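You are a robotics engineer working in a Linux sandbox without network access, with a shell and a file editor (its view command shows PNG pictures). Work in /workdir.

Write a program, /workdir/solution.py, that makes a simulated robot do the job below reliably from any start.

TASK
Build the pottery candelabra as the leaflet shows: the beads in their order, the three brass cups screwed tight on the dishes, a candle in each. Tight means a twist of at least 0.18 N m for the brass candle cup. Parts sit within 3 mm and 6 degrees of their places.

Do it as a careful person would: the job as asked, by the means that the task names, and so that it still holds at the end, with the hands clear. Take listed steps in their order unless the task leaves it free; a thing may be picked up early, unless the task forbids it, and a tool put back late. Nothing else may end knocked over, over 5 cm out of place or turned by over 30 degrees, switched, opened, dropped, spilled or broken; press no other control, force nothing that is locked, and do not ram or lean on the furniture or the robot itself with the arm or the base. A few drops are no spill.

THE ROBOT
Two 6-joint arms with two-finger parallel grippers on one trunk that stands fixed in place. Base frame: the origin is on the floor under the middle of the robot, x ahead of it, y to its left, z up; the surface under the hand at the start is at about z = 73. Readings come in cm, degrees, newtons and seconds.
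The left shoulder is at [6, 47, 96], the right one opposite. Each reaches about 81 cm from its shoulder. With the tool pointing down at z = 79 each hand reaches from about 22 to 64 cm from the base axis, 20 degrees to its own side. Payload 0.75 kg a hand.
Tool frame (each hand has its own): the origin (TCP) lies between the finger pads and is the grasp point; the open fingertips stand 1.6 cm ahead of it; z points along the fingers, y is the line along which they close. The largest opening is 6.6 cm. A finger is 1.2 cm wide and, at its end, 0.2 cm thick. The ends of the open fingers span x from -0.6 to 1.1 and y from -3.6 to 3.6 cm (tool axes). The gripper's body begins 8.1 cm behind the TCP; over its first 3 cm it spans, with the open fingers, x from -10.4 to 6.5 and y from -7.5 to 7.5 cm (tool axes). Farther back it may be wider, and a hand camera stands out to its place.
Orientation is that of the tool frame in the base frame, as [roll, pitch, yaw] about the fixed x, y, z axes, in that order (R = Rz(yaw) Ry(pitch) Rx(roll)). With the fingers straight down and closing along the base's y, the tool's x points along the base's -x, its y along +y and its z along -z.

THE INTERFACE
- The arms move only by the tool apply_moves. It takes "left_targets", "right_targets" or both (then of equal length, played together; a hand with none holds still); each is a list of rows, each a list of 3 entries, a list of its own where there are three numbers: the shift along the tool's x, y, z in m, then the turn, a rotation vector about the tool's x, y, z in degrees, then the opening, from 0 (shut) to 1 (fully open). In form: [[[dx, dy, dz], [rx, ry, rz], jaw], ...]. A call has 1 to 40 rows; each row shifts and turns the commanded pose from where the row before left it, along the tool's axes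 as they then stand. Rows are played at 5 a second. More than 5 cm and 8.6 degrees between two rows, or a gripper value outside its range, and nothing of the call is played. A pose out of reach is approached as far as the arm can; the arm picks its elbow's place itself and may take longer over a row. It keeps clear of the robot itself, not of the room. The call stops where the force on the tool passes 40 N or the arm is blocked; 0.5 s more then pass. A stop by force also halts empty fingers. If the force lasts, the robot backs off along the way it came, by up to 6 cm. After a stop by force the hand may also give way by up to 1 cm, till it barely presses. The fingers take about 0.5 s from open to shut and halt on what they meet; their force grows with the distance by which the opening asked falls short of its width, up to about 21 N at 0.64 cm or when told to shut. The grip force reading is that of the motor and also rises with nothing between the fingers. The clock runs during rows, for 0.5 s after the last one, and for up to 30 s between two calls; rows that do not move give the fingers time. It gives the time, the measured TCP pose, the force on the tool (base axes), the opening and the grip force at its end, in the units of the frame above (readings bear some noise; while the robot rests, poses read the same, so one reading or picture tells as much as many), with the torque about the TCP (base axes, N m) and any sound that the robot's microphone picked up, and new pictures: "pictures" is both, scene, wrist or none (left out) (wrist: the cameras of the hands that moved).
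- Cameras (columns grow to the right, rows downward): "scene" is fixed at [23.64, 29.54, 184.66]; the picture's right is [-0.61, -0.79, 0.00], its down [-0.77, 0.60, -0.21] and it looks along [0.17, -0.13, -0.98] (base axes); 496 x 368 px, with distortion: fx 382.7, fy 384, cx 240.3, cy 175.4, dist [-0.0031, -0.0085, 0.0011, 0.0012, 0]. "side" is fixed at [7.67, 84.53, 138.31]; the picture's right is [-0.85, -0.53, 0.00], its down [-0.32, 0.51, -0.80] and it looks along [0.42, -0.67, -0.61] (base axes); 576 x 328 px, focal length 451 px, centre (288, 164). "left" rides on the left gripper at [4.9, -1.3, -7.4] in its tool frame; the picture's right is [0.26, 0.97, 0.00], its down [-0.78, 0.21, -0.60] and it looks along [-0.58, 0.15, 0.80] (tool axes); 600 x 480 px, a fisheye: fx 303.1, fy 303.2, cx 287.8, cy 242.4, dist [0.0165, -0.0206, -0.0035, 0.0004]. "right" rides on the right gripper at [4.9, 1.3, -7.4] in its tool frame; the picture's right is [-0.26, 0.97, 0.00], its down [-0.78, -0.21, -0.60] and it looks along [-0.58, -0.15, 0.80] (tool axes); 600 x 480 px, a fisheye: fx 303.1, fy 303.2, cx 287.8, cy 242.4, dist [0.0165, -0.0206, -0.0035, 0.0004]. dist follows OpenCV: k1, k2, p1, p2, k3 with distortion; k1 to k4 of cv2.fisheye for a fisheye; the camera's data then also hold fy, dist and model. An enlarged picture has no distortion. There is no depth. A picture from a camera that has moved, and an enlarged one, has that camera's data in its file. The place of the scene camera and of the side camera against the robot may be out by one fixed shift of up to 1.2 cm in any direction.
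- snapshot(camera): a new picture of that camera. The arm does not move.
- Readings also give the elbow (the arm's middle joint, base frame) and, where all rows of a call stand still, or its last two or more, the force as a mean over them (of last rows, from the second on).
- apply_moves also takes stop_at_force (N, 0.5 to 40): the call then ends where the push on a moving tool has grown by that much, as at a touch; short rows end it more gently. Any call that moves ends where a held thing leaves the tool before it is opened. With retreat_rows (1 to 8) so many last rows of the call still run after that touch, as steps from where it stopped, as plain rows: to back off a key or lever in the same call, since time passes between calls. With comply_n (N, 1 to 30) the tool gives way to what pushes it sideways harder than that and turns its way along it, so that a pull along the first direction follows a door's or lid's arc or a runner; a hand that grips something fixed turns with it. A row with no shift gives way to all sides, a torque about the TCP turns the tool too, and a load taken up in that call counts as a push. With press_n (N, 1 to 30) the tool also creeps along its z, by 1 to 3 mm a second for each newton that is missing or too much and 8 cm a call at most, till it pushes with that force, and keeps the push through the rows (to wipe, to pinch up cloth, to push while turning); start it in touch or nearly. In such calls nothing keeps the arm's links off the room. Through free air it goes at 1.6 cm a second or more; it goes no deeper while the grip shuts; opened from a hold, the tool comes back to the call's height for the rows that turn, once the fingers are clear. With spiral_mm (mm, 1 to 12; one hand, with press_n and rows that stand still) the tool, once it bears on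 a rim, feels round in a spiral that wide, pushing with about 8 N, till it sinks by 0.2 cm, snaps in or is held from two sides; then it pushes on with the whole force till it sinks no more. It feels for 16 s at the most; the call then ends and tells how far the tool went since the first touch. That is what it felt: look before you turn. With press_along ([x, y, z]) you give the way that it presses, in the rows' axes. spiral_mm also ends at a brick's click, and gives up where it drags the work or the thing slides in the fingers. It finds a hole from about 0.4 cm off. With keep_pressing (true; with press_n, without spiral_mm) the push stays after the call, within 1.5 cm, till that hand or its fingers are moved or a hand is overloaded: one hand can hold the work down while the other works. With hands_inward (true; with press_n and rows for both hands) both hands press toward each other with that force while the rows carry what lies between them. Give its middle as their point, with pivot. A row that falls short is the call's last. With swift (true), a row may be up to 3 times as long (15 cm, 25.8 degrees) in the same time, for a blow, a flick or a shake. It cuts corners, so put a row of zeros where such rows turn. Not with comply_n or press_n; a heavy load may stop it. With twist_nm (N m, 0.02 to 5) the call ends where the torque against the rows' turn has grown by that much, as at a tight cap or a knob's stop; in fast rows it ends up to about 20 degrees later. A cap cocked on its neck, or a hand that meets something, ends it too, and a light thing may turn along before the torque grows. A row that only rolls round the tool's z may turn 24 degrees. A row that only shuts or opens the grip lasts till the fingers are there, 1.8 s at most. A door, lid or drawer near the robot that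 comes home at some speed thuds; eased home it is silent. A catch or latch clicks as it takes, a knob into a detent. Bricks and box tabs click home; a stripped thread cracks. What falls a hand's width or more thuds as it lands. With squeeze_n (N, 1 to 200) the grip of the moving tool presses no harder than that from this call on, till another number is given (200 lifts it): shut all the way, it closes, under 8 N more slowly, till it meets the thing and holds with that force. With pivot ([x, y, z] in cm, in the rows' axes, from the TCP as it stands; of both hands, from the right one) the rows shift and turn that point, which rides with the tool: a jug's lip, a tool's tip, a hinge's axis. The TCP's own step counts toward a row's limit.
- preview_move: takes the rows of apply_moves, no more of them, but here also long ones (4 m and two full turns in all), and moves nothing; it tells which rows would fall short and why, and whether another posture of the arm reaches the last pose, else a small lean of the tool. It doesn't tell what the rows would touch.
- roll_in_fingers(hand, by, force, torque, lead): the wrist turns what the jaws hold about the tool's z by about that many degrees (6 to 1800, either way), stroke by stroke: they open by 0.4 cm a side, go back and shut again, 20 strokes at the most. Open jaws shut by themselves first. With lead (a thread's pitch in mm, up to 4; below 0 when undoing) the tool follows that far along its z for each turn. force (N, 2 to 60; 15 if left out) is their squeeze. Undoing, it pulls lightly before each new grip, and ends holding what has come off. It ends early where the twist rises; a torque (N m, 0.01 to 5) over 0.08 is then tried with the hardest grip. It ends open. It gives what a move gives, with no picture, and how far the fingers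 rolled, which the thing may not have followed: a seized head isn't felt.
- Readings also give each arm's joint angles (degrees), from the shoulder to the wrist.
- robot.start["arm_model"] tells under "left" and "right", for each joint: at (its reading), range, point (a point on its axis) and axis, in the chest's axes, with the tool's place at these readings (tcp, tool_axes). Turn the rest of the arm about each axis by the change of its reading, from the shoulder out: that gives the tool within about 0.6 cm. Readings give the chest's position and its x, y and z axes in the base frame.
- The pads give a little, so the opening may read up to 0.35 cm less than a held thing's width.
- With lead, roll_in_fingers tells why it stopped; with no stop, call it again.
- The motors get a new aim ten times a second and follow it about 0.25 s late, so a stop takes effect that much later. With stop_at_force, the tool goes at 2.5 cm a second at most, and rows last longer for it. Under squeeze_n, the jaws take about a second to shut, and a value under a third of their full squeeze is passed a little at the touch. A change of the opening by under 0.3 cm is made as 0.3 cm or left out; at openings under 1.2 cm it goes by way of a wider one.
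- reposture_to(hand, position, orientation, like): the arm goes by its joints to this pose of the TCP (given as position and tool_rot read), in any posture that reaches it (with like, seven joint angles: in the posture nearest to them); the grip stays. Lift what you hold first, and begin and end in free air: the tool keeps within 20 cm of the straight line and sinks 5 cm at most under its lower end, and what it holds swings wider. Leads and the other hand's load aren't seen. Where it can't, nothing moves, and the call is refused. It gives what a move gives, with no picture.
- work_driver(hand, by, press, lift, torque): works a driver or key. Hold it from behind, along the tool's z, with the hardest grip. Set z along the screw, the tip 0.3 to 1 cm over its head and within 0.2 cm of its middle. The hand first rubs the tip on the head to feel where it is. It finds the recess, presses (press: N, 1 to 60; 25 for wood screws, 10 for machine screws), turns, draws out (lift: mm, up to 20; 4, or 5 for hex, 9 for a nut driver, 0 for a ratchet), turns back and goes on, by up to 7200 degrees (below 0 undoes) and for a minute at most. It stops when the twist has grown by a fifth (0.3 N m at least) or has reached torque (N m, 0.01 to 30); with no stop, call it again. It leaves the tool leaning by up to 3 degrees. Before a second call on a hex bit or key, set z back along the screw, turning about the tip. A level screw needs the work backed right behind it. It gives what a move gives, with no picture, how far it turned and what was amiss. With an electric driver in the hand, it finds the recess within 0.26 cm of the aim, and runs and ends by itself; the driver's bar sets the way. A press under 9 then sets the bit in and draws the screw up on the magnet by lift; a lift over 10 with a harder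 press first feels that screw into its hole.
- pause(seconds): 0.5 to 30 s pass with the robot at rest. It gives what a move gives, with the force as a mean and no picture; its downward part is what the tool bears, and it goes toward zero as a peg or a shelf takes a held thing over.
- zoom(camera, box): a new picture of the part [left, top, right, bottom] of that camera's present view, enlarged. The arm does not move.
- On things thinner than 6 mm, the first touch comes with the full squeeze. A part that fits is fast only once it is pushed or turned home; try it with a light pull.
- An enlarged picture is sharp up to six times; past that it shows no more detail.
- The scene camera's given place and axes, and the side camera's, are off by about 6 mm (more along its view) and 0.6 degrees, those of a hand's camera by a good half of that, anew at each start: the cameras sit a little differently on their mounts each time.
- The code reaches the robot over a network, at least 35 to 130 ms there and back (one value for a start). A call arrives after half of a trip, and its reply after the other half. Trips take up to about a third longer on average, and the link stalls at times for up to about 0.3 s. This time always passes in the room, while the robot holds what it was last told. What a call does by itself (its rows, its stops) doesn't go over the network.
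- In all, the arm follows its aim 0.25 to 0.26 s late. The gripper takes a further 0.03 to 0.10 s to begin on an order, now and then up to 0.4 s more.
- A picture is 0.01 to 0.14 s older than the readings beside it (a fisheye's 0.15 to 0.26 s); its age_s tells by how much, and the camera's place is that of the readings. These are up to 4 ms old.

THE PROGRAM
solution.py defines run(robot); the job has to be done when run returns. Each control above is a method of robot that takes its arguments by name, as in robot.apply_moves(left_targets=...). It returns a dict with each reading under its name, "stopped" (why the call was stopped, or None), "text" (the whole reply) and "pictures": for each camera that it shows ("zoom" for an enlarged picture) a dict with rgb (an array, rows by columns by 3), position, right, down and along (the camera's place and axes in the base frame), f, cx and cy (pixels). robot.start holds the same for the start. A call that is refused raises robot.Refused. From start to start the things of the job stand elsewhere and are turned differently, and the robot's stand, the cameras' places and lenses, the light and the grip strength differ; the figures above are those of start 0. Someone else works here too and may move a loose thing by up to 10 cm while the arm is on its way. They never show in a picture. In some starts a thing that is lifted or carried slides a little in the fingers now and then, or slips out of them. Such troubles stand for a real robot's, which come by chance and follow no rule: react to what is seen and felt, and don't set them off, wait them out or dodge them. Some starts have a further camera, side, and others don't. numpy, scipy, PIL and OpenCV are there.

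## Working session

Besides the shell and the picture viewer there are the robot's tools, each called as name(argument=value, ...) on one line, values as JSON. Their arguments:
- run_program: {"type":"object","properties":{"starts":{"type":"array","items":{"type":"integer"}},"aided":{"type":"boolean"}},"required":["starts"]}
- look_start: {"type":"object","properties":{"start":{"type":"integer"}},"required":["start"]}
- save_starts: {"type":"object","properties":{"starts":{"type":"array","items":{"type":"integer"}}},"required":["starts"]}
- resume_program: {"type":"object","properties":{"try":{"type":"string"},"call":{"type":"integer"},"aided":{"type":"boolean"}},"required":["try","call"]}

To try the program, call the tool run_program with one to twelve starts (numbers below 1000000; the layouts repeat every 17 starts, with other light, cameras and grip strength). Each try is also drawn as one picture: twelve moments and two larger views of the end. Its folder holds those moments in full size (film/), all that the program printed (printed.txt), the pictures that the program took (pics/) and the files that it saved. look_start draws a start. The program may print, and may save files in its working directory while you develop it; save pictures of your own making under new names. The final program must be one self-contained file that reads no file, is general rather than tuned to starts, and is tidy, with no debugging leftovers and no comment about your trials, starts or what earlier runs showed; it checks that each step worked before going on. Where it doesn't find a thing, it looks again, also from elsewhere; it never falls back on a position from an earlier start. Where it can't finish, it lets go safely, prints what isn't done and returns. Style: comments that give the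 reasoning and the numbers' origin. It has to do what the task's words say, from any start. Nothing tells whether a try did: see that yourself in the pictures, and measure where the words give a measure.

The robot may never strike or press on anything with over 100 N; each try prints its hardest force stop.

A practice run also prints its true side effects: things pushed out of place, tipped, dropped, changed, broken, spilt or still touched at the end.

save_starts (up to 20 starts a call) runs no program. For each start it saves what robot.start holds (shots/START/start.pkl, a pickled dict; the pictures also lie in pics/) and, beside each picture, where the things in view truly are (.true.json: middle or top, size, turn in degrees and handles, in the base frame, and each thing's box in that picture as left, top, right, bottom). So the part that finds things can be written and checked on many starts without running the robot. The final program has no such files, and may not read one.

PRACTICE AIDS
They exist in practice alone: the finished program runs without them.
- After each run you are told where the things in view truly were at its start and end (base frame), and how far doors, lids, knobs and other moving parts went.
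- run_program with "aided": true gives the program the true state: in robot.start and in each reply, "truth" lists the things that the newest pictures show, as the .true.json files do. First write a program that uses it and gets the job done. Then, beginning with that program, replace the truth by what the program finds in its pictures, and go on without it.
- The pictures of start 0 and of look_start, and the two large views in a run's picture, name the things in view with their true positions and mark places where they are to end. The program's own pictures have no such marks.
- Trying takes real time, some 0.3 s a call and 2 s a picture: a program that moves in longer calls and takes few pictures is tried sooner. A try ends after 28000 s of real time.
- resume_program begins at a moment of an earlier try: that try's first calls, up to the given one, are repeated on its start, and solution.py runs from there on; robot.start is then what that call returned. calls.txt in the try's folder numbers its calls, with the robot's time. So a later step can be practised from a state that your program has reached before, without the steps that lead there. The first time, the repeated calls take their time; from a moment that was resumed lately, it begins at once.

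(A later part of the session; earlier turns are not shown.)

View /workdir/v/m.png

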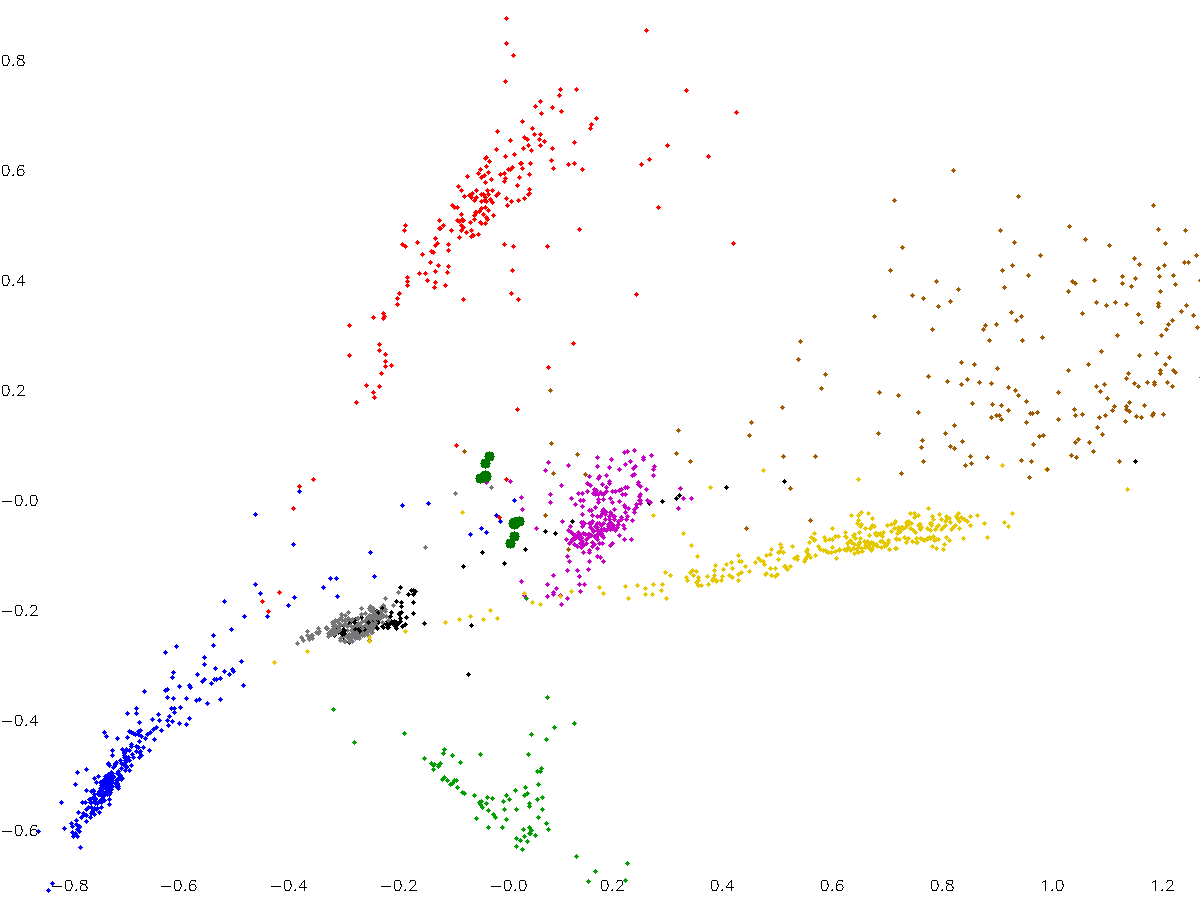

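```bash
cd /workdir && ls -la . src dev runs | head -120 && wc -l src/*.py dev/*.py
```

```text
.:
total 76
drwxr-xr-x  9 agent agent  4096 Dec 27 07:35 .
drwxr-xr-x 22 root  root   4096 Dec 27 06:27 ..
drwxr-xr-x  2 agent agent  4096 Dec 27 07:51 dev
drwxr-xr-x  2 agent agent  4096 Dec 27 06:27 pics
drwxr-xr-x 21 agent agent  4096 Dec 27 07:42 runs
drwxr-xr-x 36 agent agent  4096 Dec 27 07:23 shots
-rw-r--r--  1 agent agent 40931 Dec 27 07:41 solution.py
drwxr-xr-x  2 agent agent  4096 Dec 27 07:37 src
drwxr-xr-x  3 agent agent  4096 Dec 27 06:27 start0
drwxr-xr-x  2 agent agent  4096 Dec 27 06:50 v

dev:
total 39212
drwxr-xr-x 2 agent agent     4096 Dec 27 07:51 .
drwxr-xr-x 9 agent agent     4096 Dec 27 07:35 ..
-rw-r--r-- 1 agent agent  8947244 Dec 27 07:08 cal.pkl
-rw-r--r-- 1 agent agent      339 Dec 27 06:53 data.py
-rw-r--r-- 1 agent agent     1468 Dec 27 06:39 e1.py
-rw-r--r-- 1 agent agent     1322 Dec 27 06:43 e2.py
-rw-r--r-- 1 agent agent     2604 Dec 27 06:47 e3.py
-rw-r--r-- 1 agent agent     1945 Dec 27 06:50 e4.py
-rw-r--r-- 1 agent agent     1930 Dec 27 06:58 e5.py
-rw-r--r-- 1 agent agent      571 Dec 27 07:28 e6.py
-rw-r--r-- 1 agent agent      959 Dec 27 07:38 e7.py
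-rw-r--r-- 1 agent agent      645 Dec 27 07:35 env.py
-rw-r--r-- 1 agent agent     4940 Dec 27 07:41 exp_common.py
-rw-r--r-- 1 agent agent     1750 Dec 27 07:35 hook.py
-rw-r--r-- 1 agent agent     3539 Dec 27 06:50 lib0.py
-rw-r--r-- 1 agent agent      751 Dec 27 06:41 mont.py
-rw-r--r-- 1 agent agent 30771722 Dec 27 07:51 mosaics.pkl
-rw-r--r-- 1 agent agent   277886 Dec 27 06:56 obs.pkl
-rw-r--r-- 1 agent agent     2422 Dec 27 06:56 refine.py
-rw-r--r-- 1 agent agent     1630 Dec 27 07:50 shapefit.py
-rw-r--r-- 1 agent agent     1049 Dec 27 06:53 t1.py
-rw-r--r-- 1 agent agent      609 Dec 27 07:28 t10.py
-rw-r--r-- 1 agent agent      730 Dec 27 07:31 t11.py
-rw-r--r-- 1 agent agent      406 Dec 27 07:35 t12.py
-rw-r--r-- 1 agent agent      853 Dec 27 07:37 t13.py
-rw-r--r-- 1 agent agent      882 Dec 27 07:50 t14.py
-rw-r--r-- 1 agent agent     1066 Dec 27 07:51 t15.py
-rw-r--r-- 1 agent agent     2056 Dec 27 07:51 t16.py
-rw-r--r-- 1 agent agent     1737 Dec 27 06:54 t2.py
-rw-r--r-- 1 agent agent     1690 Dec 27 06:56 t3.py
-rw-r--r-- 1 agent agent     2235 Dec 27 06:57 t4.py
-rw-r--r-- 1 agent agent     1270 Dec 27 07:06 t5.py
-rw-r--r-- 1 agent agent      435 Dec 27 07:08 t6.py
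-rw-r--r-- 1 agent agent     2322 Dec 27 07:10 t7.py
-rw-r--r-- 1 agent agent     2738 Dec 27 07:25 t8.py
-rw-r--r-- 1 agent agent     1585 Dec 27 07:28 t9.py
-rw-r--r-- 1 agent agent    10724 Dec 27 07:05 vis0.py

runs:
total 84
drwxr-xr-x 21 agent agent 4096 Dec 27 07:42 .
drwxr-xr-x  9 agent agent 4096 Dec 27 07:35 ..
drwxr-xr-x  4 agent agent 4096 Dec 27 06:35 002_start0
drwxr-xr-x  4 agent agent 4096 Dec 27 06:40 003_start0
drwxr-xr-x  4 agent agent 4096 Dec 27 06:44 004_start0
drwxr-xr-x  4 agent agent 4096 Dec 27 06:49 005_start17
drwxr-xr-x  4 agent agent 4096 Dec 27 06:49 005_start22
drwxr-xr-x  4 agent agent 4096 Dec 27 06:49 005_start26
drwxr-xr-x  4 agent agent 4096 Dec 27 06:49 005_start29
drwxr-xr-x  4 agent agent 4096 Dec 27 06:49 005_start30
drwxr-xr-x  4 agent agent 4096 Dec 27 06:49 005_start32
drwxr-xr-x  4 agent agent 4096 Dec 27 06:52 006_start13
drwxr-xr-x  4 agent agent 4096 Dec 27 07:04 007_start1
drwxr-xr-x  4 agent agent 4096 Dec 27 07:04 007_start14
drwxr-xr-x  4 agent agent 4096 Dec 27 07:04 007_start16
drwxr-xr-x  4 agent agent 4096 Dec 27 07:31 009_start0
drwxr-xr-x  4 agent agent 4096 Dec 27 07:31 009_start1
drwxr-xr-x  4 agent agent 4096 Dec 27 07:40 010_start6
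drwxr-xr-x  4 agent agent 4096 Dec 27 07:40 010_start9
drwxr-xr-x  4 agent agent 4096 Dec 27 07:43 011_start6
drwxr-xr-x  4 agent agent 4096 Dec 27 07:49 011_start9

src:
total 48
drwxr-xr-x 2 agent agent  4096 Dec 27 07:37 .
drwxr-xr-x 9 agent agent  4096 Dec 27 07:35 ..
-rw-r--r-- 1 agent agent  8979 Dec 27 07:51 p1_geometry.py
-rw-r--r-- 1 agent agent  9244 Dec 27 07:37 p2_outline.py
-rw-r--r-- 1 agent agent 11190 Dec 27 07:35 p3_arm.py
-rw-r--r-- 1 agent agent  3971 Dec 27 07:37 p4_base.py
  223 src/p1_geometry.py
  175 src/p2_outline.py
  219 src/p3_arm.py
   74 src/p4_base.py
    9 dev/data.py
   28 dev/e1.py
   28 dev/e2.py
   40 dev/e3.py
   24 dev/e4.py
   33 dev/e5.py
   11 dev/e6.py
   12 dev/e7.py
   15 dev/env.py
   79 dev/exp_common.py
   29 dev/hook.py
   65 dev/lib0.py
   12 dev/mont.py
   36 dev/refine.py
   22 dev/shapefit.py
   16 dev/t1.py
   13 dev/t10.py
   12 dev/t11.py
    7 dev/t12.py
   14 dev/t13.py
   12 dev/t14.py
   16 dev/t15.py
   27 dev/t16.py
   30 dev/t2.py
   24 dev/t3.py
   36 dev/t4.py
   19 dev/t5.py
   11 dev/t6.py
   45 dev/t7.py
   44 dev/t8.py
   29 dev/t9.py
  152 dev/vis0.py
 1641 total
```

```bash
cd /workdir && cat src/p1_geometry.py src/p2_outline.py
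```

```text
"""Build the pottery candelabra: thread the beads and dishes, screw on the cups, set the candles.

Lengths are in cm and angles in degrees.  A pose is a pair (position, rotation matrix).
"""
import cv2
import numpy as np

UP = np.array([0.0, 0.0, 1.0])


class Trouble(Exception):
    """A step did not work; the message says which."""


# ------------------------------------------------------------------------------------ geometry

def unit(v):
    v = np.asarray(v, float)
    return v / np.maximum(np.linalg.norm(v, axis=-1, keepdims=True), 1e-12)


def norm(v):
    return np.linalg.norm(v, axis=-1)


def angle(a, b):
    return np.degrees(np.arccos(np.clip((unit(a) * unit(b)).sum(-1), -1, 1)))


def turn(vector):
    """Rotation matrix of a rotation vector."""
    return cv2.Rodrigues(np.radians(np.array(vector, float)))[0]


def turn_vector(R):
    """Rotation vector of a rotation matrix, exact for small angles too."""
    skew = np.array([R[2, 1] - R[1, 2], R[0, 2] - R[2, 0], R[1, 0] - R[0, 1]]) / 2
    return unit(skew) * np.degrees(np.arctan2(norm(skew), (np.trace(R) - 1) / 2))


def about(axis, degrees):
    """Rotation matrices about the x (0), y (1) or z (2) axis, for one angle or many."""
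    a = np.radians(degrees)
    i, j = (axis + 1) % 3, (axis + 2) % 3
    R = np.zeros(np.shape(a) + (3, 3))
    R[..., axis, axis] = 1
    R[..., i, i] = R[..., j, j] = np.cos(a)
    R[..., j, i], R[..., i, j] = np.sin(a), -np.sin(a)
    return R


def frame(z):
    """Some rotation matrix whose third column lies along z."""
    z = unit(z)
    y = unit(np.cross(z, np.eye(3)[np.abs(z).argmin()]))
    return np.c_[np.cross(y, z), y, z]


def swing(a, b):
    """The shortest rotation that takes direction a to direction b."""
    return turn(unit(np.cross(a, b)) * angle(a, b))


def across(v, axis):
    """The part of v at right angles to the unit vector axis."""
    return v - (v @ axis) * axis


# -------------------------------------------------------------------------------------- shapes

CIRCLE = about(2, np.arange(64) * 360 / 64)[:, :, 0]


def silhouette(cloud, eye, axis=None):
    """The points of a convex cloud that form its outline as seen from eye."""
    X = (cloud - eye) @ frame(cloud.mean(0) - eye if axis is None else axis)
    flat = (1000 * X[:, :2] / np.maximum(X[:, 2:], 0.05)).astype(np.float32)
    return cloud[cv2.convexHull(flat, returnPoints=False)[:, 0]]


def resample(loop, step):
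    """Evenly spaced points on a closed loop, and the loop's direction at each."""
    closed = np.vstack([loop, loop[:1]])
    way = np.r_[0, np.cumsum(norm(np.diff(closed, axis=0)))]
    s = np.arange(step / 2, way[-1], step)

    def at(t):
        return np.stack([np.interp(t % way[-1], way, closed[:, k]) for k in range(3)], -1)
    return at(s), unit(at(s + 0.3 * step) - at(s - 0.3 * step))


class Convex:
    """A convex body, given by its corners, of which only the silhouette is used."""

    def __init__(self, cloud, axis=None):
        self.cloud, self.axis = np.array(cloud, float), axis

    def loops(self, eye):
        return [silhouette(self.cloud, eye, self.axis)]

    def hides(self, points, eye):
        return np.zeros(len(points), bool)


class Turned:
    """A body of revolution about z: its outer profile upward and its inner one downward, as
    (radius, z), and the sharp rings that show as edges in a picture."""

    def __init__(self, outer, inner, rings):
        outer = np.array(outer, float)
        self.radius, self.half = outer[:, 0].max(), np.abs(outer[:, 1]).max()
        self.outer = outer
        self.cloud = np.vstack([CIRCLE * r + UP * z for r, z in outer])
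        self.rings = [CIRCLE * r + UP * z for r, z in rings]
        # The cross-section as a picture of 0.01 cm cells, to look up what is solid.
        self.section = np.zeros((int(self.half * 200) + 3, int(self.radius * 100) + 3), np.uint8)
        polygon = (np.vstack([outer, inner]) + [0, self.half + 0.01]) * 100
        cv2.fillPoly(self.section, [np.round(polygon).astype(np.int32)], 1)

    def loops(self, eye):
        return [silhouette(self.cloud, eye)] + self.rings

    def hides(self, points, eye):
        """Which points have this body between them and the eye."""
        d = unit(eye - points)
        a = np.maximum((d[:, :2] ** 2).sum(1), 1e-9)
        nearest = -(points[:, :2] * d[:, :2]).sum(1) / a
        chord = nearest ** 2 - ((points[:, :2] ** 2).sum(1) - self.radius ** 2) / a
        root = np.sqrt(np.maximum(chord, 0))
        ends = (np.array([[-self.half], [self.half]]) - points[:, 2]) / (d[:, 2] + 1e-9)
        first = np.maximum(np.maximum(nearest - root, ends.min(0)), 0.06)
        last = np.minimum(np.minimum(nearest + root, ends.max(0)), norm(eye - points))
        k = np.flatnonzero((chord > 0) & (last > first))
        t = first[k, None] + (last - first)[k, None] * np.linspace(0.02, 0.98, 20)
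        X = points[k, None] + d[k, None] * t[..., None]
        row = ((X[..., 2] + self.half) * 100 + 1.5).astype(int)
        column = (norm(X[..., :2]) * 100 + 0.5).astype(int)
        hidden = np.zeros(len(points), bool)
        hidden[k] = self.section[np.clip(row, 0, self.section.shape[0] - 1),
                                 np.minimum(column, self.section.shape[1] - 1)].any(1)
        return hidden


# The sizes below were measured on enlarged pictures of the parts.  z is from a part's middle.
BORE, CHAMFER, ROD_RADIUS = 0.47, 0.125, 0.39


def bead(radii, heights, rings=()):
    """A bead from the upper half of its profile; the lower half mirrors it."""
    upper = list(zip(radii, heights))
    top = heights[-1]
    mouth = [(BORE + CHAMFER, top), (BORE, top - CHAMFER)]
    rings = mouth + list(rings)

    def mirrored(profile):
        return [(r, -z) for r, z in profile[::-1]]
    return Turned(mirrored(upper) + upper, mouth + mirrored(mouth), rings + mirrored(rings))


QUARTER = np.linspace(0, 1, 7)
SHAPES = {
    'diamond': bead([2.1, 1.2], [0.4, 1.2], [(2.1, 0.4), (1.2, 1.2)]),
    'ball': bead(np.sqrt(1.9 ** 2 - (1.9 ** 2 - 1.1 ** 2) * QUARTER ** 2), 1.6 * QUARTER),
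    'barrel': bead(1.65 - 0.47 * QUARTER ** 2, 2.5 * QUARTER, [(1.18, 2.5)]),
    'disc': bead(2.17 + 0.33 * np.cos(QUARTER * np.pi / 2),
                 0.37 + 0.33 * np.sin(QUARTER * np.pi / 2)),
    'dish': Turned([(2.3, -0.65), (2.79, -0.29), (2.9, 0.58), (2.83, 0.65)],
                   [(2.68, 0.65), (2.6, 0.61), (2.1, -0.15), (BORE, -0.15), (BORE, -0.52),
                    (BORE + CHAMFER, -0.65)],
                   [(2.6, 0.61), (2.1, -0.15), (BORE, -0.15), (BORE, -0.52), (2.3, -0.65),
                    (BORE + CHAMFER, -0.65)]),
    'cup': Turned([(1.08, -1.48), (1.36, -1.2), (1.36, 1.48)],
                  [(1.16, 1.48), (1.04, 1.1), (1.04, -0.4), (0.4, -0.4), (0.4, -1.48)],
                  [(1.36, 1.48), (1.16, 1.48), (1.04, 1.1), (1.08, -1.48), (0.4, -1.48)]),
    'candle': Turned([(0.95, -3.4), (1.0, -3.3), (1.0, 2.65), (0.3, 3.0)],
                     [(0, 3.0), (0, -3.4)], [(1.0, 2.65)]),
}

# How much higher the next part's foot sits than this one's: cups and candles sit in a hollow.
RISE = {kind: 2 * shape.half for kind, shape in SHAPES.items()} | {'dish': 0.5, 'cup': 1.08}

# The base's own frame: the origin is at the middle rod's foot and x points to the round end.
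PLATE_THICKNESS, PLATE_HALF_WIDTH = 1.83, 4.38
ROD_X = (-10.0, 0.0, 10.0)
ROD_LENGTH = (8.35, 10.95, 8.35)


def plate():
    """The base's plate: one end is a half circle, the other has rounded corners."""
    w, corner = PLATE_HALF_WIDTH, 2.15
    arcs = ((14.29 - w, 0, w, -90, 90, 13), (corner - 14.18, w - corner, corner, 90, 180, 7),
            (corner - 14.18, corner - w, corner, 180, 270, 7))
    edge = ((0.3, 0), (0.09, -0.09), (0, -0.3), (0, 0.25 - PLATE_THICKNESS),
            (0.25, -PLATE_THICKNESS))
    return Convex(np.vstack([about(2, np.linspace(a0, a1, n))[:, :, 0] * (r - inset) + [x, y, z]
                             for inset, z in edge for x, y, r, a0, a1, n in arcs]), -UP)


def rod(length):
    h, tip = length / 2, ROD_RADIUS - 0.09
    return Turned([(ROD_RADIUS, -h), (ROD_RADIUS, h - 0.09), (tip, h)], [(0, h), (0, -h)],
                  [(tip, h)])


def alone(shape):
    """A model is a list of (shape, offset) that move as one."""
    return [(shape, np.zeros(3))]


BARE_BASE = alone(plate()) + [(rod(h), np.array([x, 0, h / 2])) for x, h in zip(ROD_X, ROD_LENGTH)]

# Sections of a finger in the tool's frame: z, least and greatest x, and least and greatest y
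# counted from half the opening.  They were measured in the hand cameras' pictures.
FINGER = ((1.66, -0.2, 0.79, 0.0, 0.19), (-2.96, -1.8, 1.73, 0.43, 2.19),
          (-4.3, -2.7, 2.9, 0.5, 2.8), (-7.0, -3.0, 3.0, 0.7, 3.0))
FULL_OPENING = 6.6


def fingers(opening, sections=FINGER):
    return [(Convex([(x, side * (opening / 2 + y), z) for z, x0, x1, y0, y1 in sections
                     for x in (x0, x1) for y in (y0, y1)]), np.zeros(3)) for side in (1, -1)]


# ---------------------------------------------------------------- fitting outlines to pictures

class View:
    """A picture together with the place of its camera (axes: right, down, along as rows)."""

    def __init__(self, picture, eye, axes):
        self.rgb, self.eye, self.axes = picture['rgb'], eye, axes
        self.focal = np.array([picture['f'], picture.get('fy', picture['f'])])
        self.centre = np.array([picture['cx'], picture['cy']]) - 0.5   # to pixel indices
        self.fisheye = picture['dist'] if picture.get('model') == 'fisheye' else None
        self.smooth = cv2.GaussianBlur(self.rgb.astype(np.float32), (0, 0), 0.7)
        self.mask = np.zeros(self.rgb.shape[:2], np.uint8)             # 1 where nothing counts
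        if self.fisheye is not None:
            self.mask += 1
            cv2.circle(self.mask, tuple(int(c) for c in self.centre), 310, 0, -1)  # lit circle
        self.gradients = None

    def project(self, points):
        X = (points - self.eye) @ self.axes.T
        if self.fisheye is None:
            return self.centre + self.focal * X[..., :2] / np.maximum(X[..., 2:], 1e-3)
        r = np.maximum(norm(X[..., :2]), 1e-9)[..., None]
        theta = np.arctan2(r, X[..., 2:])
        bend = np.polyval(np.r_[self.fisheye[::-1], 1], np.minimum(theta, 1.3) ** 2)
        return self.centre + self.focal * X[..., :2] / r * theta * bend

    def shows(self, pixels):
        height, width = self.mask.shape
        u, v = pixels[..., 0].astype(int), pixels[..., 1].astype(int)
        inside = (u > 2) & (v > 2) & (u < width - 3) & (v < height - 3)
        return inside & (self.mask[np.clip(v, 0, height - 1), np.clip(u, 0, width - 1)] == 0)

    def region(self, model, p, R, grow=0):
        """The pixels that a model covers, as a picture of 0 and 1."""
        covered = np.zeros_like(self.mask)
        for shape, offset in model:
            loop = silhouette((shape.cloud + offset) @ R.T + p, self.eye)
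            pixels = np.clip(self.project(resample(loop, 0.2)[0]), -3000, 3000)
            cv2.fillPoly(covered, [np.round(pixels).astype(np.int32)], 1)
        disc = cv2.getStructuringElement(cv2.MORPH_ELLIPSE, (2 * abs(grow) + 1,) * 2)
        return (cv2.dilate if grow > 0 else cv2.erode)(covered, disc)

    def cover(self, model, p, R, grow=4):
        """Leave out what lies behind this model."""
        self.mask |= self.region(model, p, R, grow)


def contour(model, eye, step):
    """Visible points on a model's edges, their directions, and the index of each one's shape."""
    points, tangents, owners = [], [], []
    for i, (shape, offset) in enumerate(model):
        for j, loop in enumerate(shape.loops(eye - offset)):
            P, T = resample(loop, step)
            seen = ~shape.hides(P, eye - offset) if j else np.ones(len(P), bool)
            points.append(P[seen] + offset)
            tangents.append(T[seen])
            owners.append(np.full(seen.sum(), i))
    P, T, owner = np.vstack(points), np.vstack(tangents), np.concatenate(owners)
    seen = np.ones(len(P), bool)
    if len(model) > 1:
        for i, (shape, offset) in enumerate(model):
            seen &= ~(shape.hides(P - offset, eye - offset) & (owner != i))
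    return P[seen], T[seen], owner[seen]


def nearest_edges(view, pixels, normals, reach):
    """Along each normal, the signed way to the best edge nearby and its strength (0 to 1)."""
    half = int(np.ceil(2.5 * reach)) + 2
    way = np.arange(-half, half + 1.0)
    beside = (normals[:, ::-1] * [1, -1])[:, None, None] * np.array([-1.5, 0, 1.5])[:, None]
    grid = pixels[:, None, None] + normals[:, None, None] * way[:, None, None] + beside
    grid = grid.astype(np.float32).reshape(len(pixels), -1, 2)
    colour = cv2.remap(view.smooth, grid[..., 0], grid[..., 1], cv2.INTER_LINEAR,
                       borderMode=cv2.BORDER_REPLICATE).reshape(len(pixels), -1, 3, 3).mean(2)
    # Contrast relative to the local colour, so that light and shade count alike.
    slope = norm((colour[:, 2:] - colour[:, :-2]) / (colour.mean(1, keepdims=True) + 25))
    before, here, after = slope[:, :-2], slope[:, 1:-1], slope[:, 2:]
    peak = (here >= before) & (here > after)
    shift = way[2:-2] + peak * 0.5 * (before - after) / np.minimum(before - 2 * here + after, -1e-9)
    strength = peak * here ** 2 / (here ** 2 + 0.07 ** 2)     # grain gives well under 0.07
    best = (strength * (1 + here) * np.exp(-0.5 * (shift / reach) ** 2)).argmax(1)
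    rows = np.arange(len(pixels))
    return shift[rows, best], strength[rows, best]


def belief(shift, tilt, R=np.eye(3)):
    """Inverse covariance of a pose from its spreads along and about the axes of R."""
    spreads = np.r_[np.ones(3) * shift, np.ones(3) * tilt]
    axes = np.kron(np.eye(2), R)
    return axes @ np.diag(1 / spreads ** 2) @ axes.T


class Fit:
    """The pose at which a model's edges lie on those of a picture.

    It starts at `start`, looks for edges within ever fewer pixels (`reaches`), and is held
    to the pose `expected` by the inverse covariance `weight`.  score is the share of the
    model's visible edge that was found, and info the inverse covariance that the picture gave.
    """

    def __init__(self, view, model, start, weight, reaches=(8, 5, 3, 2, 1.5), expected=None,
                 step=0.2):
        (p, R), (p0, R0) = start, expected or start
        self.p, self.R, self.score, self.length = p, R, 0.0, 0.0
        for reach in reaches:
            P, T, owner = contour(model, (view.eye - p) @ R, step)
            X = P @ R.T + p
            pixels = view.project(X)
            seen = view.shows(pixels)
            if seen.sum() < 8:
                return
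            X, T, pixels, owner = X[seen], T[seen] @ R.T, pixels[seen], owner[seen]
            motion = (view.project(X[:, None] + 0.01 * np.eye(3)) - pixels[:, None]) / 0.01
            normals = unit((T[:, None] @ motion)[:, 0])[:, ::-1] * [1, -1]
            misses, strength = nearest_edges(view, pixels, normals, reach)
            pull = (motion @ normals[..., None])[..., 0]
            J = np.c_[pull, np.radians(np.cross(X - p, pull))]
            back, change = np.r_[p0 - p, turn_vector(R0 @ R.T)], np.zeros(6)
            # An edge errs alike over some 2 cm of its length, by about a third of the reach.
            worth = step / 2 / (reach / 3) ** 2
            for scale in reach * np.array([1, 0.6, 0.4]):     # stray edges count less and less
                trust = strength / (1 + ((misses - J @ change) / scale) ** 2) ** 2 * worth
                self.info = (J.T * trust) @ J
                change = np.linalg.solve(self.info + weight, (J.T * trust) @ misses + weight @ back)
            p, R = p + change[:3], turn(change[3:]) @ R
        self.found = strength * np.exp(-0.5 * (misses - J @ change) ** 2)
        self.p, self.R, self.owner = p, R, owner
        self.score, self.length = self.found.mean(), len(owner) * step
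        self.pixels = pixels  #DEV


def search(view, model, p, R, radius, count=2, step=0.25):
    """The best few places for a model within `radius` pixels of p, at the same distance."""
    pad = 2 * 200
    if view.gradients is None:
        # For each of eight directions, how much of an edge there is at each pixel.
        image = cv2.GaussianBlur(view.smooth, (0, 0), 1.2)
        level = 4 * (cv2.GaussianBlur(view.smooth, (0, 0), 5) + 25)
        gx, gy = (cv2.Sobel(image, cv2.CV_32F, i, 1 - i) / level for i in (1, 0))
        slopes = [norm(gx * np.float32(np.cos(a)) + gy * np.float32(np.sin(a)))
                  for a in np.arange(8) * np.pi / 8]
        view.gradients = []
        for k in range(8):
            edge = np.maximum(slopes[k] - slopes[k - 4], 0)
            edge = cv2.dilate(edge / (edge + 0.08), np.ones((3, 3)))
            edge = np.where(view.mask, np.float32(0.15), cv2.GaussianBlur(edge, (0, 0), 1.5))
            view.gradients.append(np.pad(edge, pad, constant_values=0.15))
    radius = 2 * min(int(radius) // 2, 100)
    P, T, _ = contour(model, (view.eye - p) @ R, step)
    X = P @ R.T + p
    pixels = view.project(X)
    run = view.project(X + T @ R.T * 0.01) - pixels
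    bins = np.round(np.arctan2(run[:, 1], run[:, 0]) * 8 / np.pi + 4).astype(int) % 8
    near = ((pixels > -190) & (pixels < np.array(view.mask.shape[::-1]) + 190)).all(1)
    votes = np.zeros((radius + 1, radius + 1))
    for (u, v), k in zip(np.round(pixels[near]).astype(int) + pad, bins[near]):
        votes += view.gradients[k][v - radius:v + radius + 1:2, u - radius:u + radius + 1:2]
    places = []
    for _ in range(count):
        v, u = np.unravel_index(votes.argmax(), votes.shape)
        votes[max(0, v - 5):v + 6, max(0, u - 5):u + 6] = 0
        goal, place = view.project(p) + 2 * np.array([u, v]) - radius, p
        for _ in range(4):
            sideways = frame(place - view.eye)[:, :2].T
            motion = (view.project(place + 0.01 * sideways) - view.project(place)) / 0.01
            place = place + np.linalg.solve(motion.T, goal - view.project(place)) @ sideways
            place = view.eye + unit(place - view.eye) * norm(p - view.eye)
        places.append(place)
    return places


def best(fits):
    return max(fits, key=lambda fit: fit.score)
```

```bash
cd /workdir && cat src/p3_arm.py src/p4_base.py
```

```text
# ------------------------------------------------------------------------------------- the arms

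# The links, as robot.start["arm_model"] gives them: the elbow sits 6 cm off the upper arm's line.
UPPER_ARM, FOREARM, HAND = np.array([6.0, 0.0, 30.0]), 30.0, 19.975
LONGEST = 59.3                       # shoulder to wrist; 60.6 with the elbow quite straight
LOWEST = np.array([-170, -100, 14, -150, 14, -168])    # joint ranges, kept off their ends and
HIGHEST = np.array([170, 68, 165, 150, 122, 168])      # off the straight wrist
ROW_SHIFT, ROW_TURN, MOST_ROWS = 4.8, 8.3, 40          # just under what apply_moves accepts
# A joint lags its aim by SAG times the weight's leverage on it, and by FRICTION against its way.
SAG = np.array([0, 0.45, 0.42, 0, 1.6, 0])
FRICTION = np.array([0.24, 0.25, 0.4, 0.16, 0.17, 0.33])
LOADED_FRICTION = np.array([0, 0.2, 0, 0, 0, 0])
DOWN = np.diag([-1.0, 1.0, -1.0])    # fingers down, the hand's camera toward the robot


def leaning(bearing, lean):
    """Tool axes with the fingers tipped by `lean` from straight down toward `bearing`."""
    return about(2, bearing) @ about(1, -np.asarray(lean)) @ DOWN


class Arm:
    """One arm.  Its poses and joint angles are the true ones: the readings plus `zero`."""

    def __init__(self, robot, side):
        self.robot, self.side = robot, side
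        self.sign = -1 if side == 'left' else 1
        self.shoulder = (np.array(robot.start['chest position'])
                         + robot.start['arm_model'][side]['point'][1])
        self.zero = np.zeros(6)
        self.aim = None              # the joint angles last commanded, None if not known
        self.way = np.zeros(6)       # the way that each joint last went, from -1 to 1
        self.lag = np.zeros((2, 6))  # learnt lag of each joint, going down and going up
        self.jaw = 1.0
        self.note(robot.start)
        p, R = self.forward(self.read)
        picture = robot.start['pictures'][side]
        self.eye = (picture['position'] - p) @ R                     # the camera on the tool
        self.axes = np.array([picture[k] for k in ('right', 'down', 'along')]) @ R

    # ---- kinematics, for one pose or many

    def links(self, q):
        """The joints' axes, a point on each, and the tool's pose."""
        q = np.asarray(q, float)
        R = np.broadcast_to(np.eye(3), q.shape[:-1] + (3, 3))
        p = np.broadcast_to(self.shoulder, q.shape[:-1] + (3,))
        axes, points = [], []
        for j, (axis, link) in enumerate(((2, 0 * UP), (1, UPPER_ARM), (1, FOREARM * UP),
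                                          (2, 0 * UP), (1, 0 * UP), (2, HAND * UP))):
            sign = self.sign if axis == 2 else 1
            axes.append(sign * R[..., axis])
            points.append(p)
            R = R @ about(axis, sign * q[..., j])
            p = p + R @ link
        return np.stack(axes, -2), np.stack(points, -2), p, R

    def forward(self, q):
        return self.links(q)[2:]

    def inverse(self, p, R):
        """Joint angles with the elbow up; a pose out of reach gives a straight elbow."""
        wrist = p - HAND * R[..., 2] - self.shoulder
        upper, offset = norm(UPPER_ARM), np.arctan2(UPPER_ARM[0], UPPER_ARM[2])
        bend = np.arccos(np.clip((norm(wrist) ** 2 - upper ** 2 - FOREARM ** 2)
                                 / (2 * upper * FOREARM), -1, 1))
        tip = (np.arctan2(norm(wrist[..., :2]), wrist[..., 2])
               - np.arctan2(FOREARM * np.sin(bend), upper + FOREARM * np.cos(bend)))
        bearing = np.arctan2(wrist[..., 1], wrist[..., 0])
        M = np.swapaxes(about(2, np.degrees(bearing)) @ about(1, np.degrees(tip + bend)), -1, -2) @ R
        return np.degrees(np.stack([
            self.sign * bearing, tip - offset, bend + offset,
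            self.sign * np.arctan2(M[..., 1, 2], M[..., 0, 2]),
            np.arccos(np.clip(M[..., 2, 2], -1, 1)),
            self.sign * np.arctan2(M[..., 2, 1], -M[..., 2, 0])], -1))

    def spare(self, p, R):
        """How far within reach a pose is, in cm or in units of 5 degrees; below 0 if out."""
        q = self.inverse(p, R)
        return np.minimum(LONGEST - norm(p - HAND * R[..., 2] - self.shoulder),
                          np.minimum(q - LOWEST, HIGHEST - q).min(-1) / 5)

    def jacobian(self, q, point):
        """Shift of a point riding on the tool, and the tool's turn, per degree of each joint."""
        axes, points, _, _ = self.links(q)
        return np.c_[np.radians(np.cross(axes, point - points)), axes].T

    def bearing(self, point):
        return np.degrees(np.arctan2(*(point - self.shoulder)[1::-1]))

    # ---- readings

    def note(self, reply):
        roll, pitch, yaw = reply[self.side + '_tool_rot']
        self.read = self.inverse(np.array(reply[self.side + '_position']),
                                 about(2, yaw) @ about(1, pitch) @ about(0, roll))
        self.opening = reply[self.side + '_finger_gap']
        self.reply = reply
        return reply

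    @property
    def q(self):
        return self.read + self.zero

    @property
    def pose(self):
        return self.forward(self.q)

    def view(self, picture=None):
        """The hand camera's picture (a new one if none is given), with the fingers masked."""
        picture = picture or self.robot.snapshot(camera=self.side)['pictures'][self.side]
        p, R = self.pose
        view = View(picture, p + R @ self.eye, self.axes @ R.T)
        view.cover(fingers(self.opening, FINGER[:3]), p, R)
        view.cover(fingers(self.opening, FINGER[2:]), p, R, grow=10)
        return view

    def find_camera(self, pictures):
        """Correct the camera's place on the tool by where the open fingers show in it."""
        model, fits = fingers(FULL_OPENING, FINGER[:2]), []
        for picture in pictures:
            view = View(picture, self.eye, self.axes)
            view.cover(fingers(FULL_OPENING, ((-1.9, -2, 2, 0, 2.2),) + FINGER[2:]),
                       np.zeros(3), np.eye(3))
            starts = [p for depth in (-0.07, 0, 0.07)
                      for p in search(view, model, -depth * self.eye, np.eye(3), 50)]
            # The cameras sit some 0.35 cm and 0.35 degrees off their given places.
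            fits.append(best(Fit(view, model, (p, np.eye(3)), belief(0.35, 0.3),
                                 (10, 6, 4, 3, 2, 1.5, 1.5), (np.zeros(3), np.eye(3)), 0.1)
                             for p in starts))
        fit = best(fits)
        debug('camera', self.side, fit.p, turn_vector(fit.R), [round(f.score, 2) for f in fits])  #DEV
        if fit.score < 0.75:
            raise Trouble(f'the {self.side} fingers do not show in their camera')
        self.eye, self.axes = (self.eye - fit.p) @ fit.R, self.axes @ fit.R

    # ---- motion

    def lag_at(self, q, way):
        """By how much the aim has to lead the joints when they go this way."""
        axes, points, _, R = self.links(q)
        # The weights of upper arm, forearm and hand, on a lever of 30 cm.
        centres = ((0.8, points[1:3].mean(0), 1), (0.7, points[2:4].mean(0), 2),
                   (1.0, points[4] + 8 * R[:, 2], 5))
        load = sum(weight * (np.cross(centre - points, UP) * axes).sum(1) * (np.arange(6) <= last)
                   for weight, centre, last in centres) / 30
        learnt = (self.lag[0] * (1 - way) + self.lag[1] * (1 + way)) / 2
        return SAG * load + (FRICTION + LOADED_FRICTION * np.abs(load)) * way + learnt

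    def jump(self, q):
        """Go to q by the robot's own planning.  This also makes the aim known again."""
        aim = q - self.zero + self.lag_at(q, 0)
        p, R = self.forward(aim)
        orientation = np.degrees([np.arctan2(R[2, 1], R[2, 2]), -np.arcsin(R[2, 0]),
                                  np.arctan2(R[1, 0], R[0, 0])])
        self.note(self.robot.reposture_to(hand=self.side, position=p.tolist(),
                                          orientation=orientation.tolist(),
                                          like=np.insert(aim, 2, 0).tolist()))
        self.aim, self.way = aim, np.zeros(6)

    def follow(self, path, jaw=None, picture=False, rest=0, learn=0.25, **options):
        """Go through these joint angles, about one row each, and return the reply.

        The aim leads each joint by its lag.  What is left over at the end is learnt by the
        share `learn`, which has to be 0 for moves that may end in touch with something.
        """
        self.jaw = self.jaw if jaw is None else float(np.clip(jaw, 0, 1))
        known = self.aim is not None
        aim = self.aim if known else self.read + self.lag_at(self.q, 0)
        rows, last = [], self.q
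        for q in path:
            self.way = np.clip(self.way + (q - last) / 0.04, -1, 1)
            last, goal = q, q - self.zero + self.lag_at(q, self.way)
            rows += self.rows(aim, goal)
            aim = goal
        # A fisheye's picture is up to 0.26 s old, so the hand rests for a row before it.
        rows += [[[0, 0, 0], [0, 0, 0], self.jaw]] * max(rest, picture, not rows)
        while rows:
            now, rows = rows[:MOST_ROWS], rows[MOST_ROWS:]
            reply = self.note(self.robot.apply_moves(
                pictures='wrist' if picture and not rows else 'none',
                **{self.side + '_targets': now}, **options))
            if reply['stopped']:
                debug('stopped', reply['stopped'])  #DEV
                self.aim = None
                return reply
        self.aim = aim if known else None
        miss = np.clip(last - self.q, -1, 1)
        self.lag += learn * miss * np.array([1 - self.way, 1 + self.way]) / 2 * bool(len(path))
        return reply

    def rows(self, start, end):
        """Rows for apply_moves that take the aim from one set of joint angles to another."""
        for count in range(1, 200):
            p, R = self.forward(np.linspace(start, end, count + 1))
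            shifts = [R[i].T @ (p[i + 1] - p[i]) for i in range(count)]
            turns = [turn_vector(R[i].T @ R[i + 1]) for i in range(count)]
            if norm(shifts).max() < ROW_SHIFT and norm(turns).max() < ROW_TURN:
                break
        return [[(s / 100).tolist(), t.tolist(), self.jaw] for s, t in zip(shifts, turns)]

    def line(self, p, R=None, step=2.0, start=None):
        """Joint angles along a straight way to a pose, `step` cm a row."""
        p0, R0 = start or self.pose
        twist = turn_vector((R0 if R is None else R) @ R0.T)
        count = int(max(norm(p - p0) / step, norm(twist) / (3 * step))) + 1
        return [self.inverse(p0 + (p - p0) * t, turn(twist * t) @ R0)
                for t in np.arange(1, count + 1) / count]

    def settle(self, p, R, point=np.zeros(3), within=0.07, tries=5):
        """Correct until a point on the tool is within so many cm of its place at this pose."""
        for attempt in range(tries + 1):
            now, axes = self.pose
            miss = norm((now + axes @ point - p - R @ point) * [1, 1, 0.5])
            if miss < within or attempt == tries:
                debug('settle', attempt, '%.2f' % miss)  #DEV
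                return miss
            self.follow([self.inverse(p, R)], learn=0.5)


# ------------------------------------------------------------------ the base, and arm calibration

class Base:
    """The candelabra as built so far, and a Kalman filter on its pose and both arms' zeros.

    The arms are a few degrees off their readings, mostly through wrong joint zeros.  Each
    sighting of the base from another posture tells more of these.
    """
    ZERO_SPREAD = [1.5, 1.0, 1.0, 4.0, 1.5, 3.0]
    PLAY = np.array([0.07, 0.07, 0.1, 0.2, 0.2, 0.2])     # gear play, which no reading shows

    def __init__(self, arms, p, R):
        self.arms, self.p, self.R = arms, p, R
        self.stacks = [[], [], []]                        # the kinds on each rod, from below
        self.covariance = np.diag(np.r_[self.ZERO_SPREAD * 2, np.zeros(6)] ** 2)
        self.loosen([2.0, 2.0, 0.5, 3.0, 3.0, 3.0])

    def loosen(self, spread):
        """Allow for the base having moved by about so much."""
        self.covariance[12:, 12:] += np.diag(np.square(spread))

    def seat(self, index, kind, level=None):
        """Height over the plate of the middle of a part that sits at this level of a stack."""
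        below = self.stacks[index][:level]
        return sum(RISE[k] for k in below) + SHAPES[kind].half

    def model(self):
        return BARE_BASE + [(SHAPES[kind], np.array([ROD_X[i], 0, self.seat(i, kind, level)]))
                            for i, stack in enumerate(self.stacks)
                            for level, kind in enumerate(stack)]

    def sight(self, arm, view):
        """Fit the base in a hand's view and learn from it.

        Returns the base's pose as this arm sees it right now, play included, or None.
        """
        slot = 6 * self.arms.index(arm)
        J = arm.jacobian(arm.q, self.p)
        C = np.zeros((6, 18))
        C[:, slot:slot + 6], C[:, 12:] = -J, np.eye(6)
        S = C @ self.covariance @ C.T + (J * self.PLAY ** 2) @ J.T + np.diag([0.03] * 3 + [0.1] * 3) ** 2
        weight, model, expected = np.linalg.inv(S), self.model(), (self.p, self.R)
        doubt = np.sqrt(np.linalg.eigvalsh(S[:3, :3])[-1])
        fit = Fit(view, model, expected, weight, (8, 5, 3, 2, 1.5, 1.5))
        if doubt > 0.25 or fit.score < 0.5:
            # Too unsure for a fit from one start: search the picture at several tilts.
            spreads, ways = np.linalg.eigh(S[3:, 3:])
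            tilts = [0 * UP] + [sign * np.sqrt(s) * way for s, way in zip(spreads, ways.T)
                                for sign in (1, -1) if s > 1.5 ** 2]
            radius = 20 + 3 * doubt * view.focal[0] / norm(self.p - view.eye)
            starts = [(p, turn(tilt) @ self.R) for tilt in tilts
                      for p in search(view, model, self.p, turn(tilt) @ self.R, radius, 1, 0.5)]
            rough = best(Fit(view, model, start, weight, (14, 10, 8, 6, 4, 3, 2), expected, 0.5)
                         for start in starts)
            fit = best([fit, Fit(view, model, (rough.p, rough.R), weight, (4, 3, 2, 1.5, 1.5),
                                 expected)])
        surprise = np.r_[fit.p - self.p, turn_vector(fit.R @ self.R.T)]
        debug('sight', arm.side, 'score %.2f len %.0f doubt %.2f' % (fit.score, fit.length, doubt), surprise)  #DEV
        show('base', view, fit)  #DEV
        self.fit = fit  #DEV
        if fit.score < 0.5 or fit.length < 15:
            return None
        gain = self.covariance @ C.T @ weight
        change = gain @ surprise
        self.covariance -= gain @ (S - np.linalg.inv(weight + fit.info)) @ gain.T
        self.covariance[:12, :12] += np.eye(12) * 0.02 ** 2   # keeps the filter from setting hard
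        seen_from, was = arm.pose, (fit.p, fit.R)
        for i, each in enumerate(self.arms):
            each.zero = each.zero + change[6 * i:6 * i + 6]
        self.p, self.R = self.p + change[12:15], turn(change[15:]) @ self.R
        shift = arm.pose[1] @ seen_from[1].T
        return arm.pose[0] + shift @ (was[0] - seen_from[0]), shift @ was[1]
```

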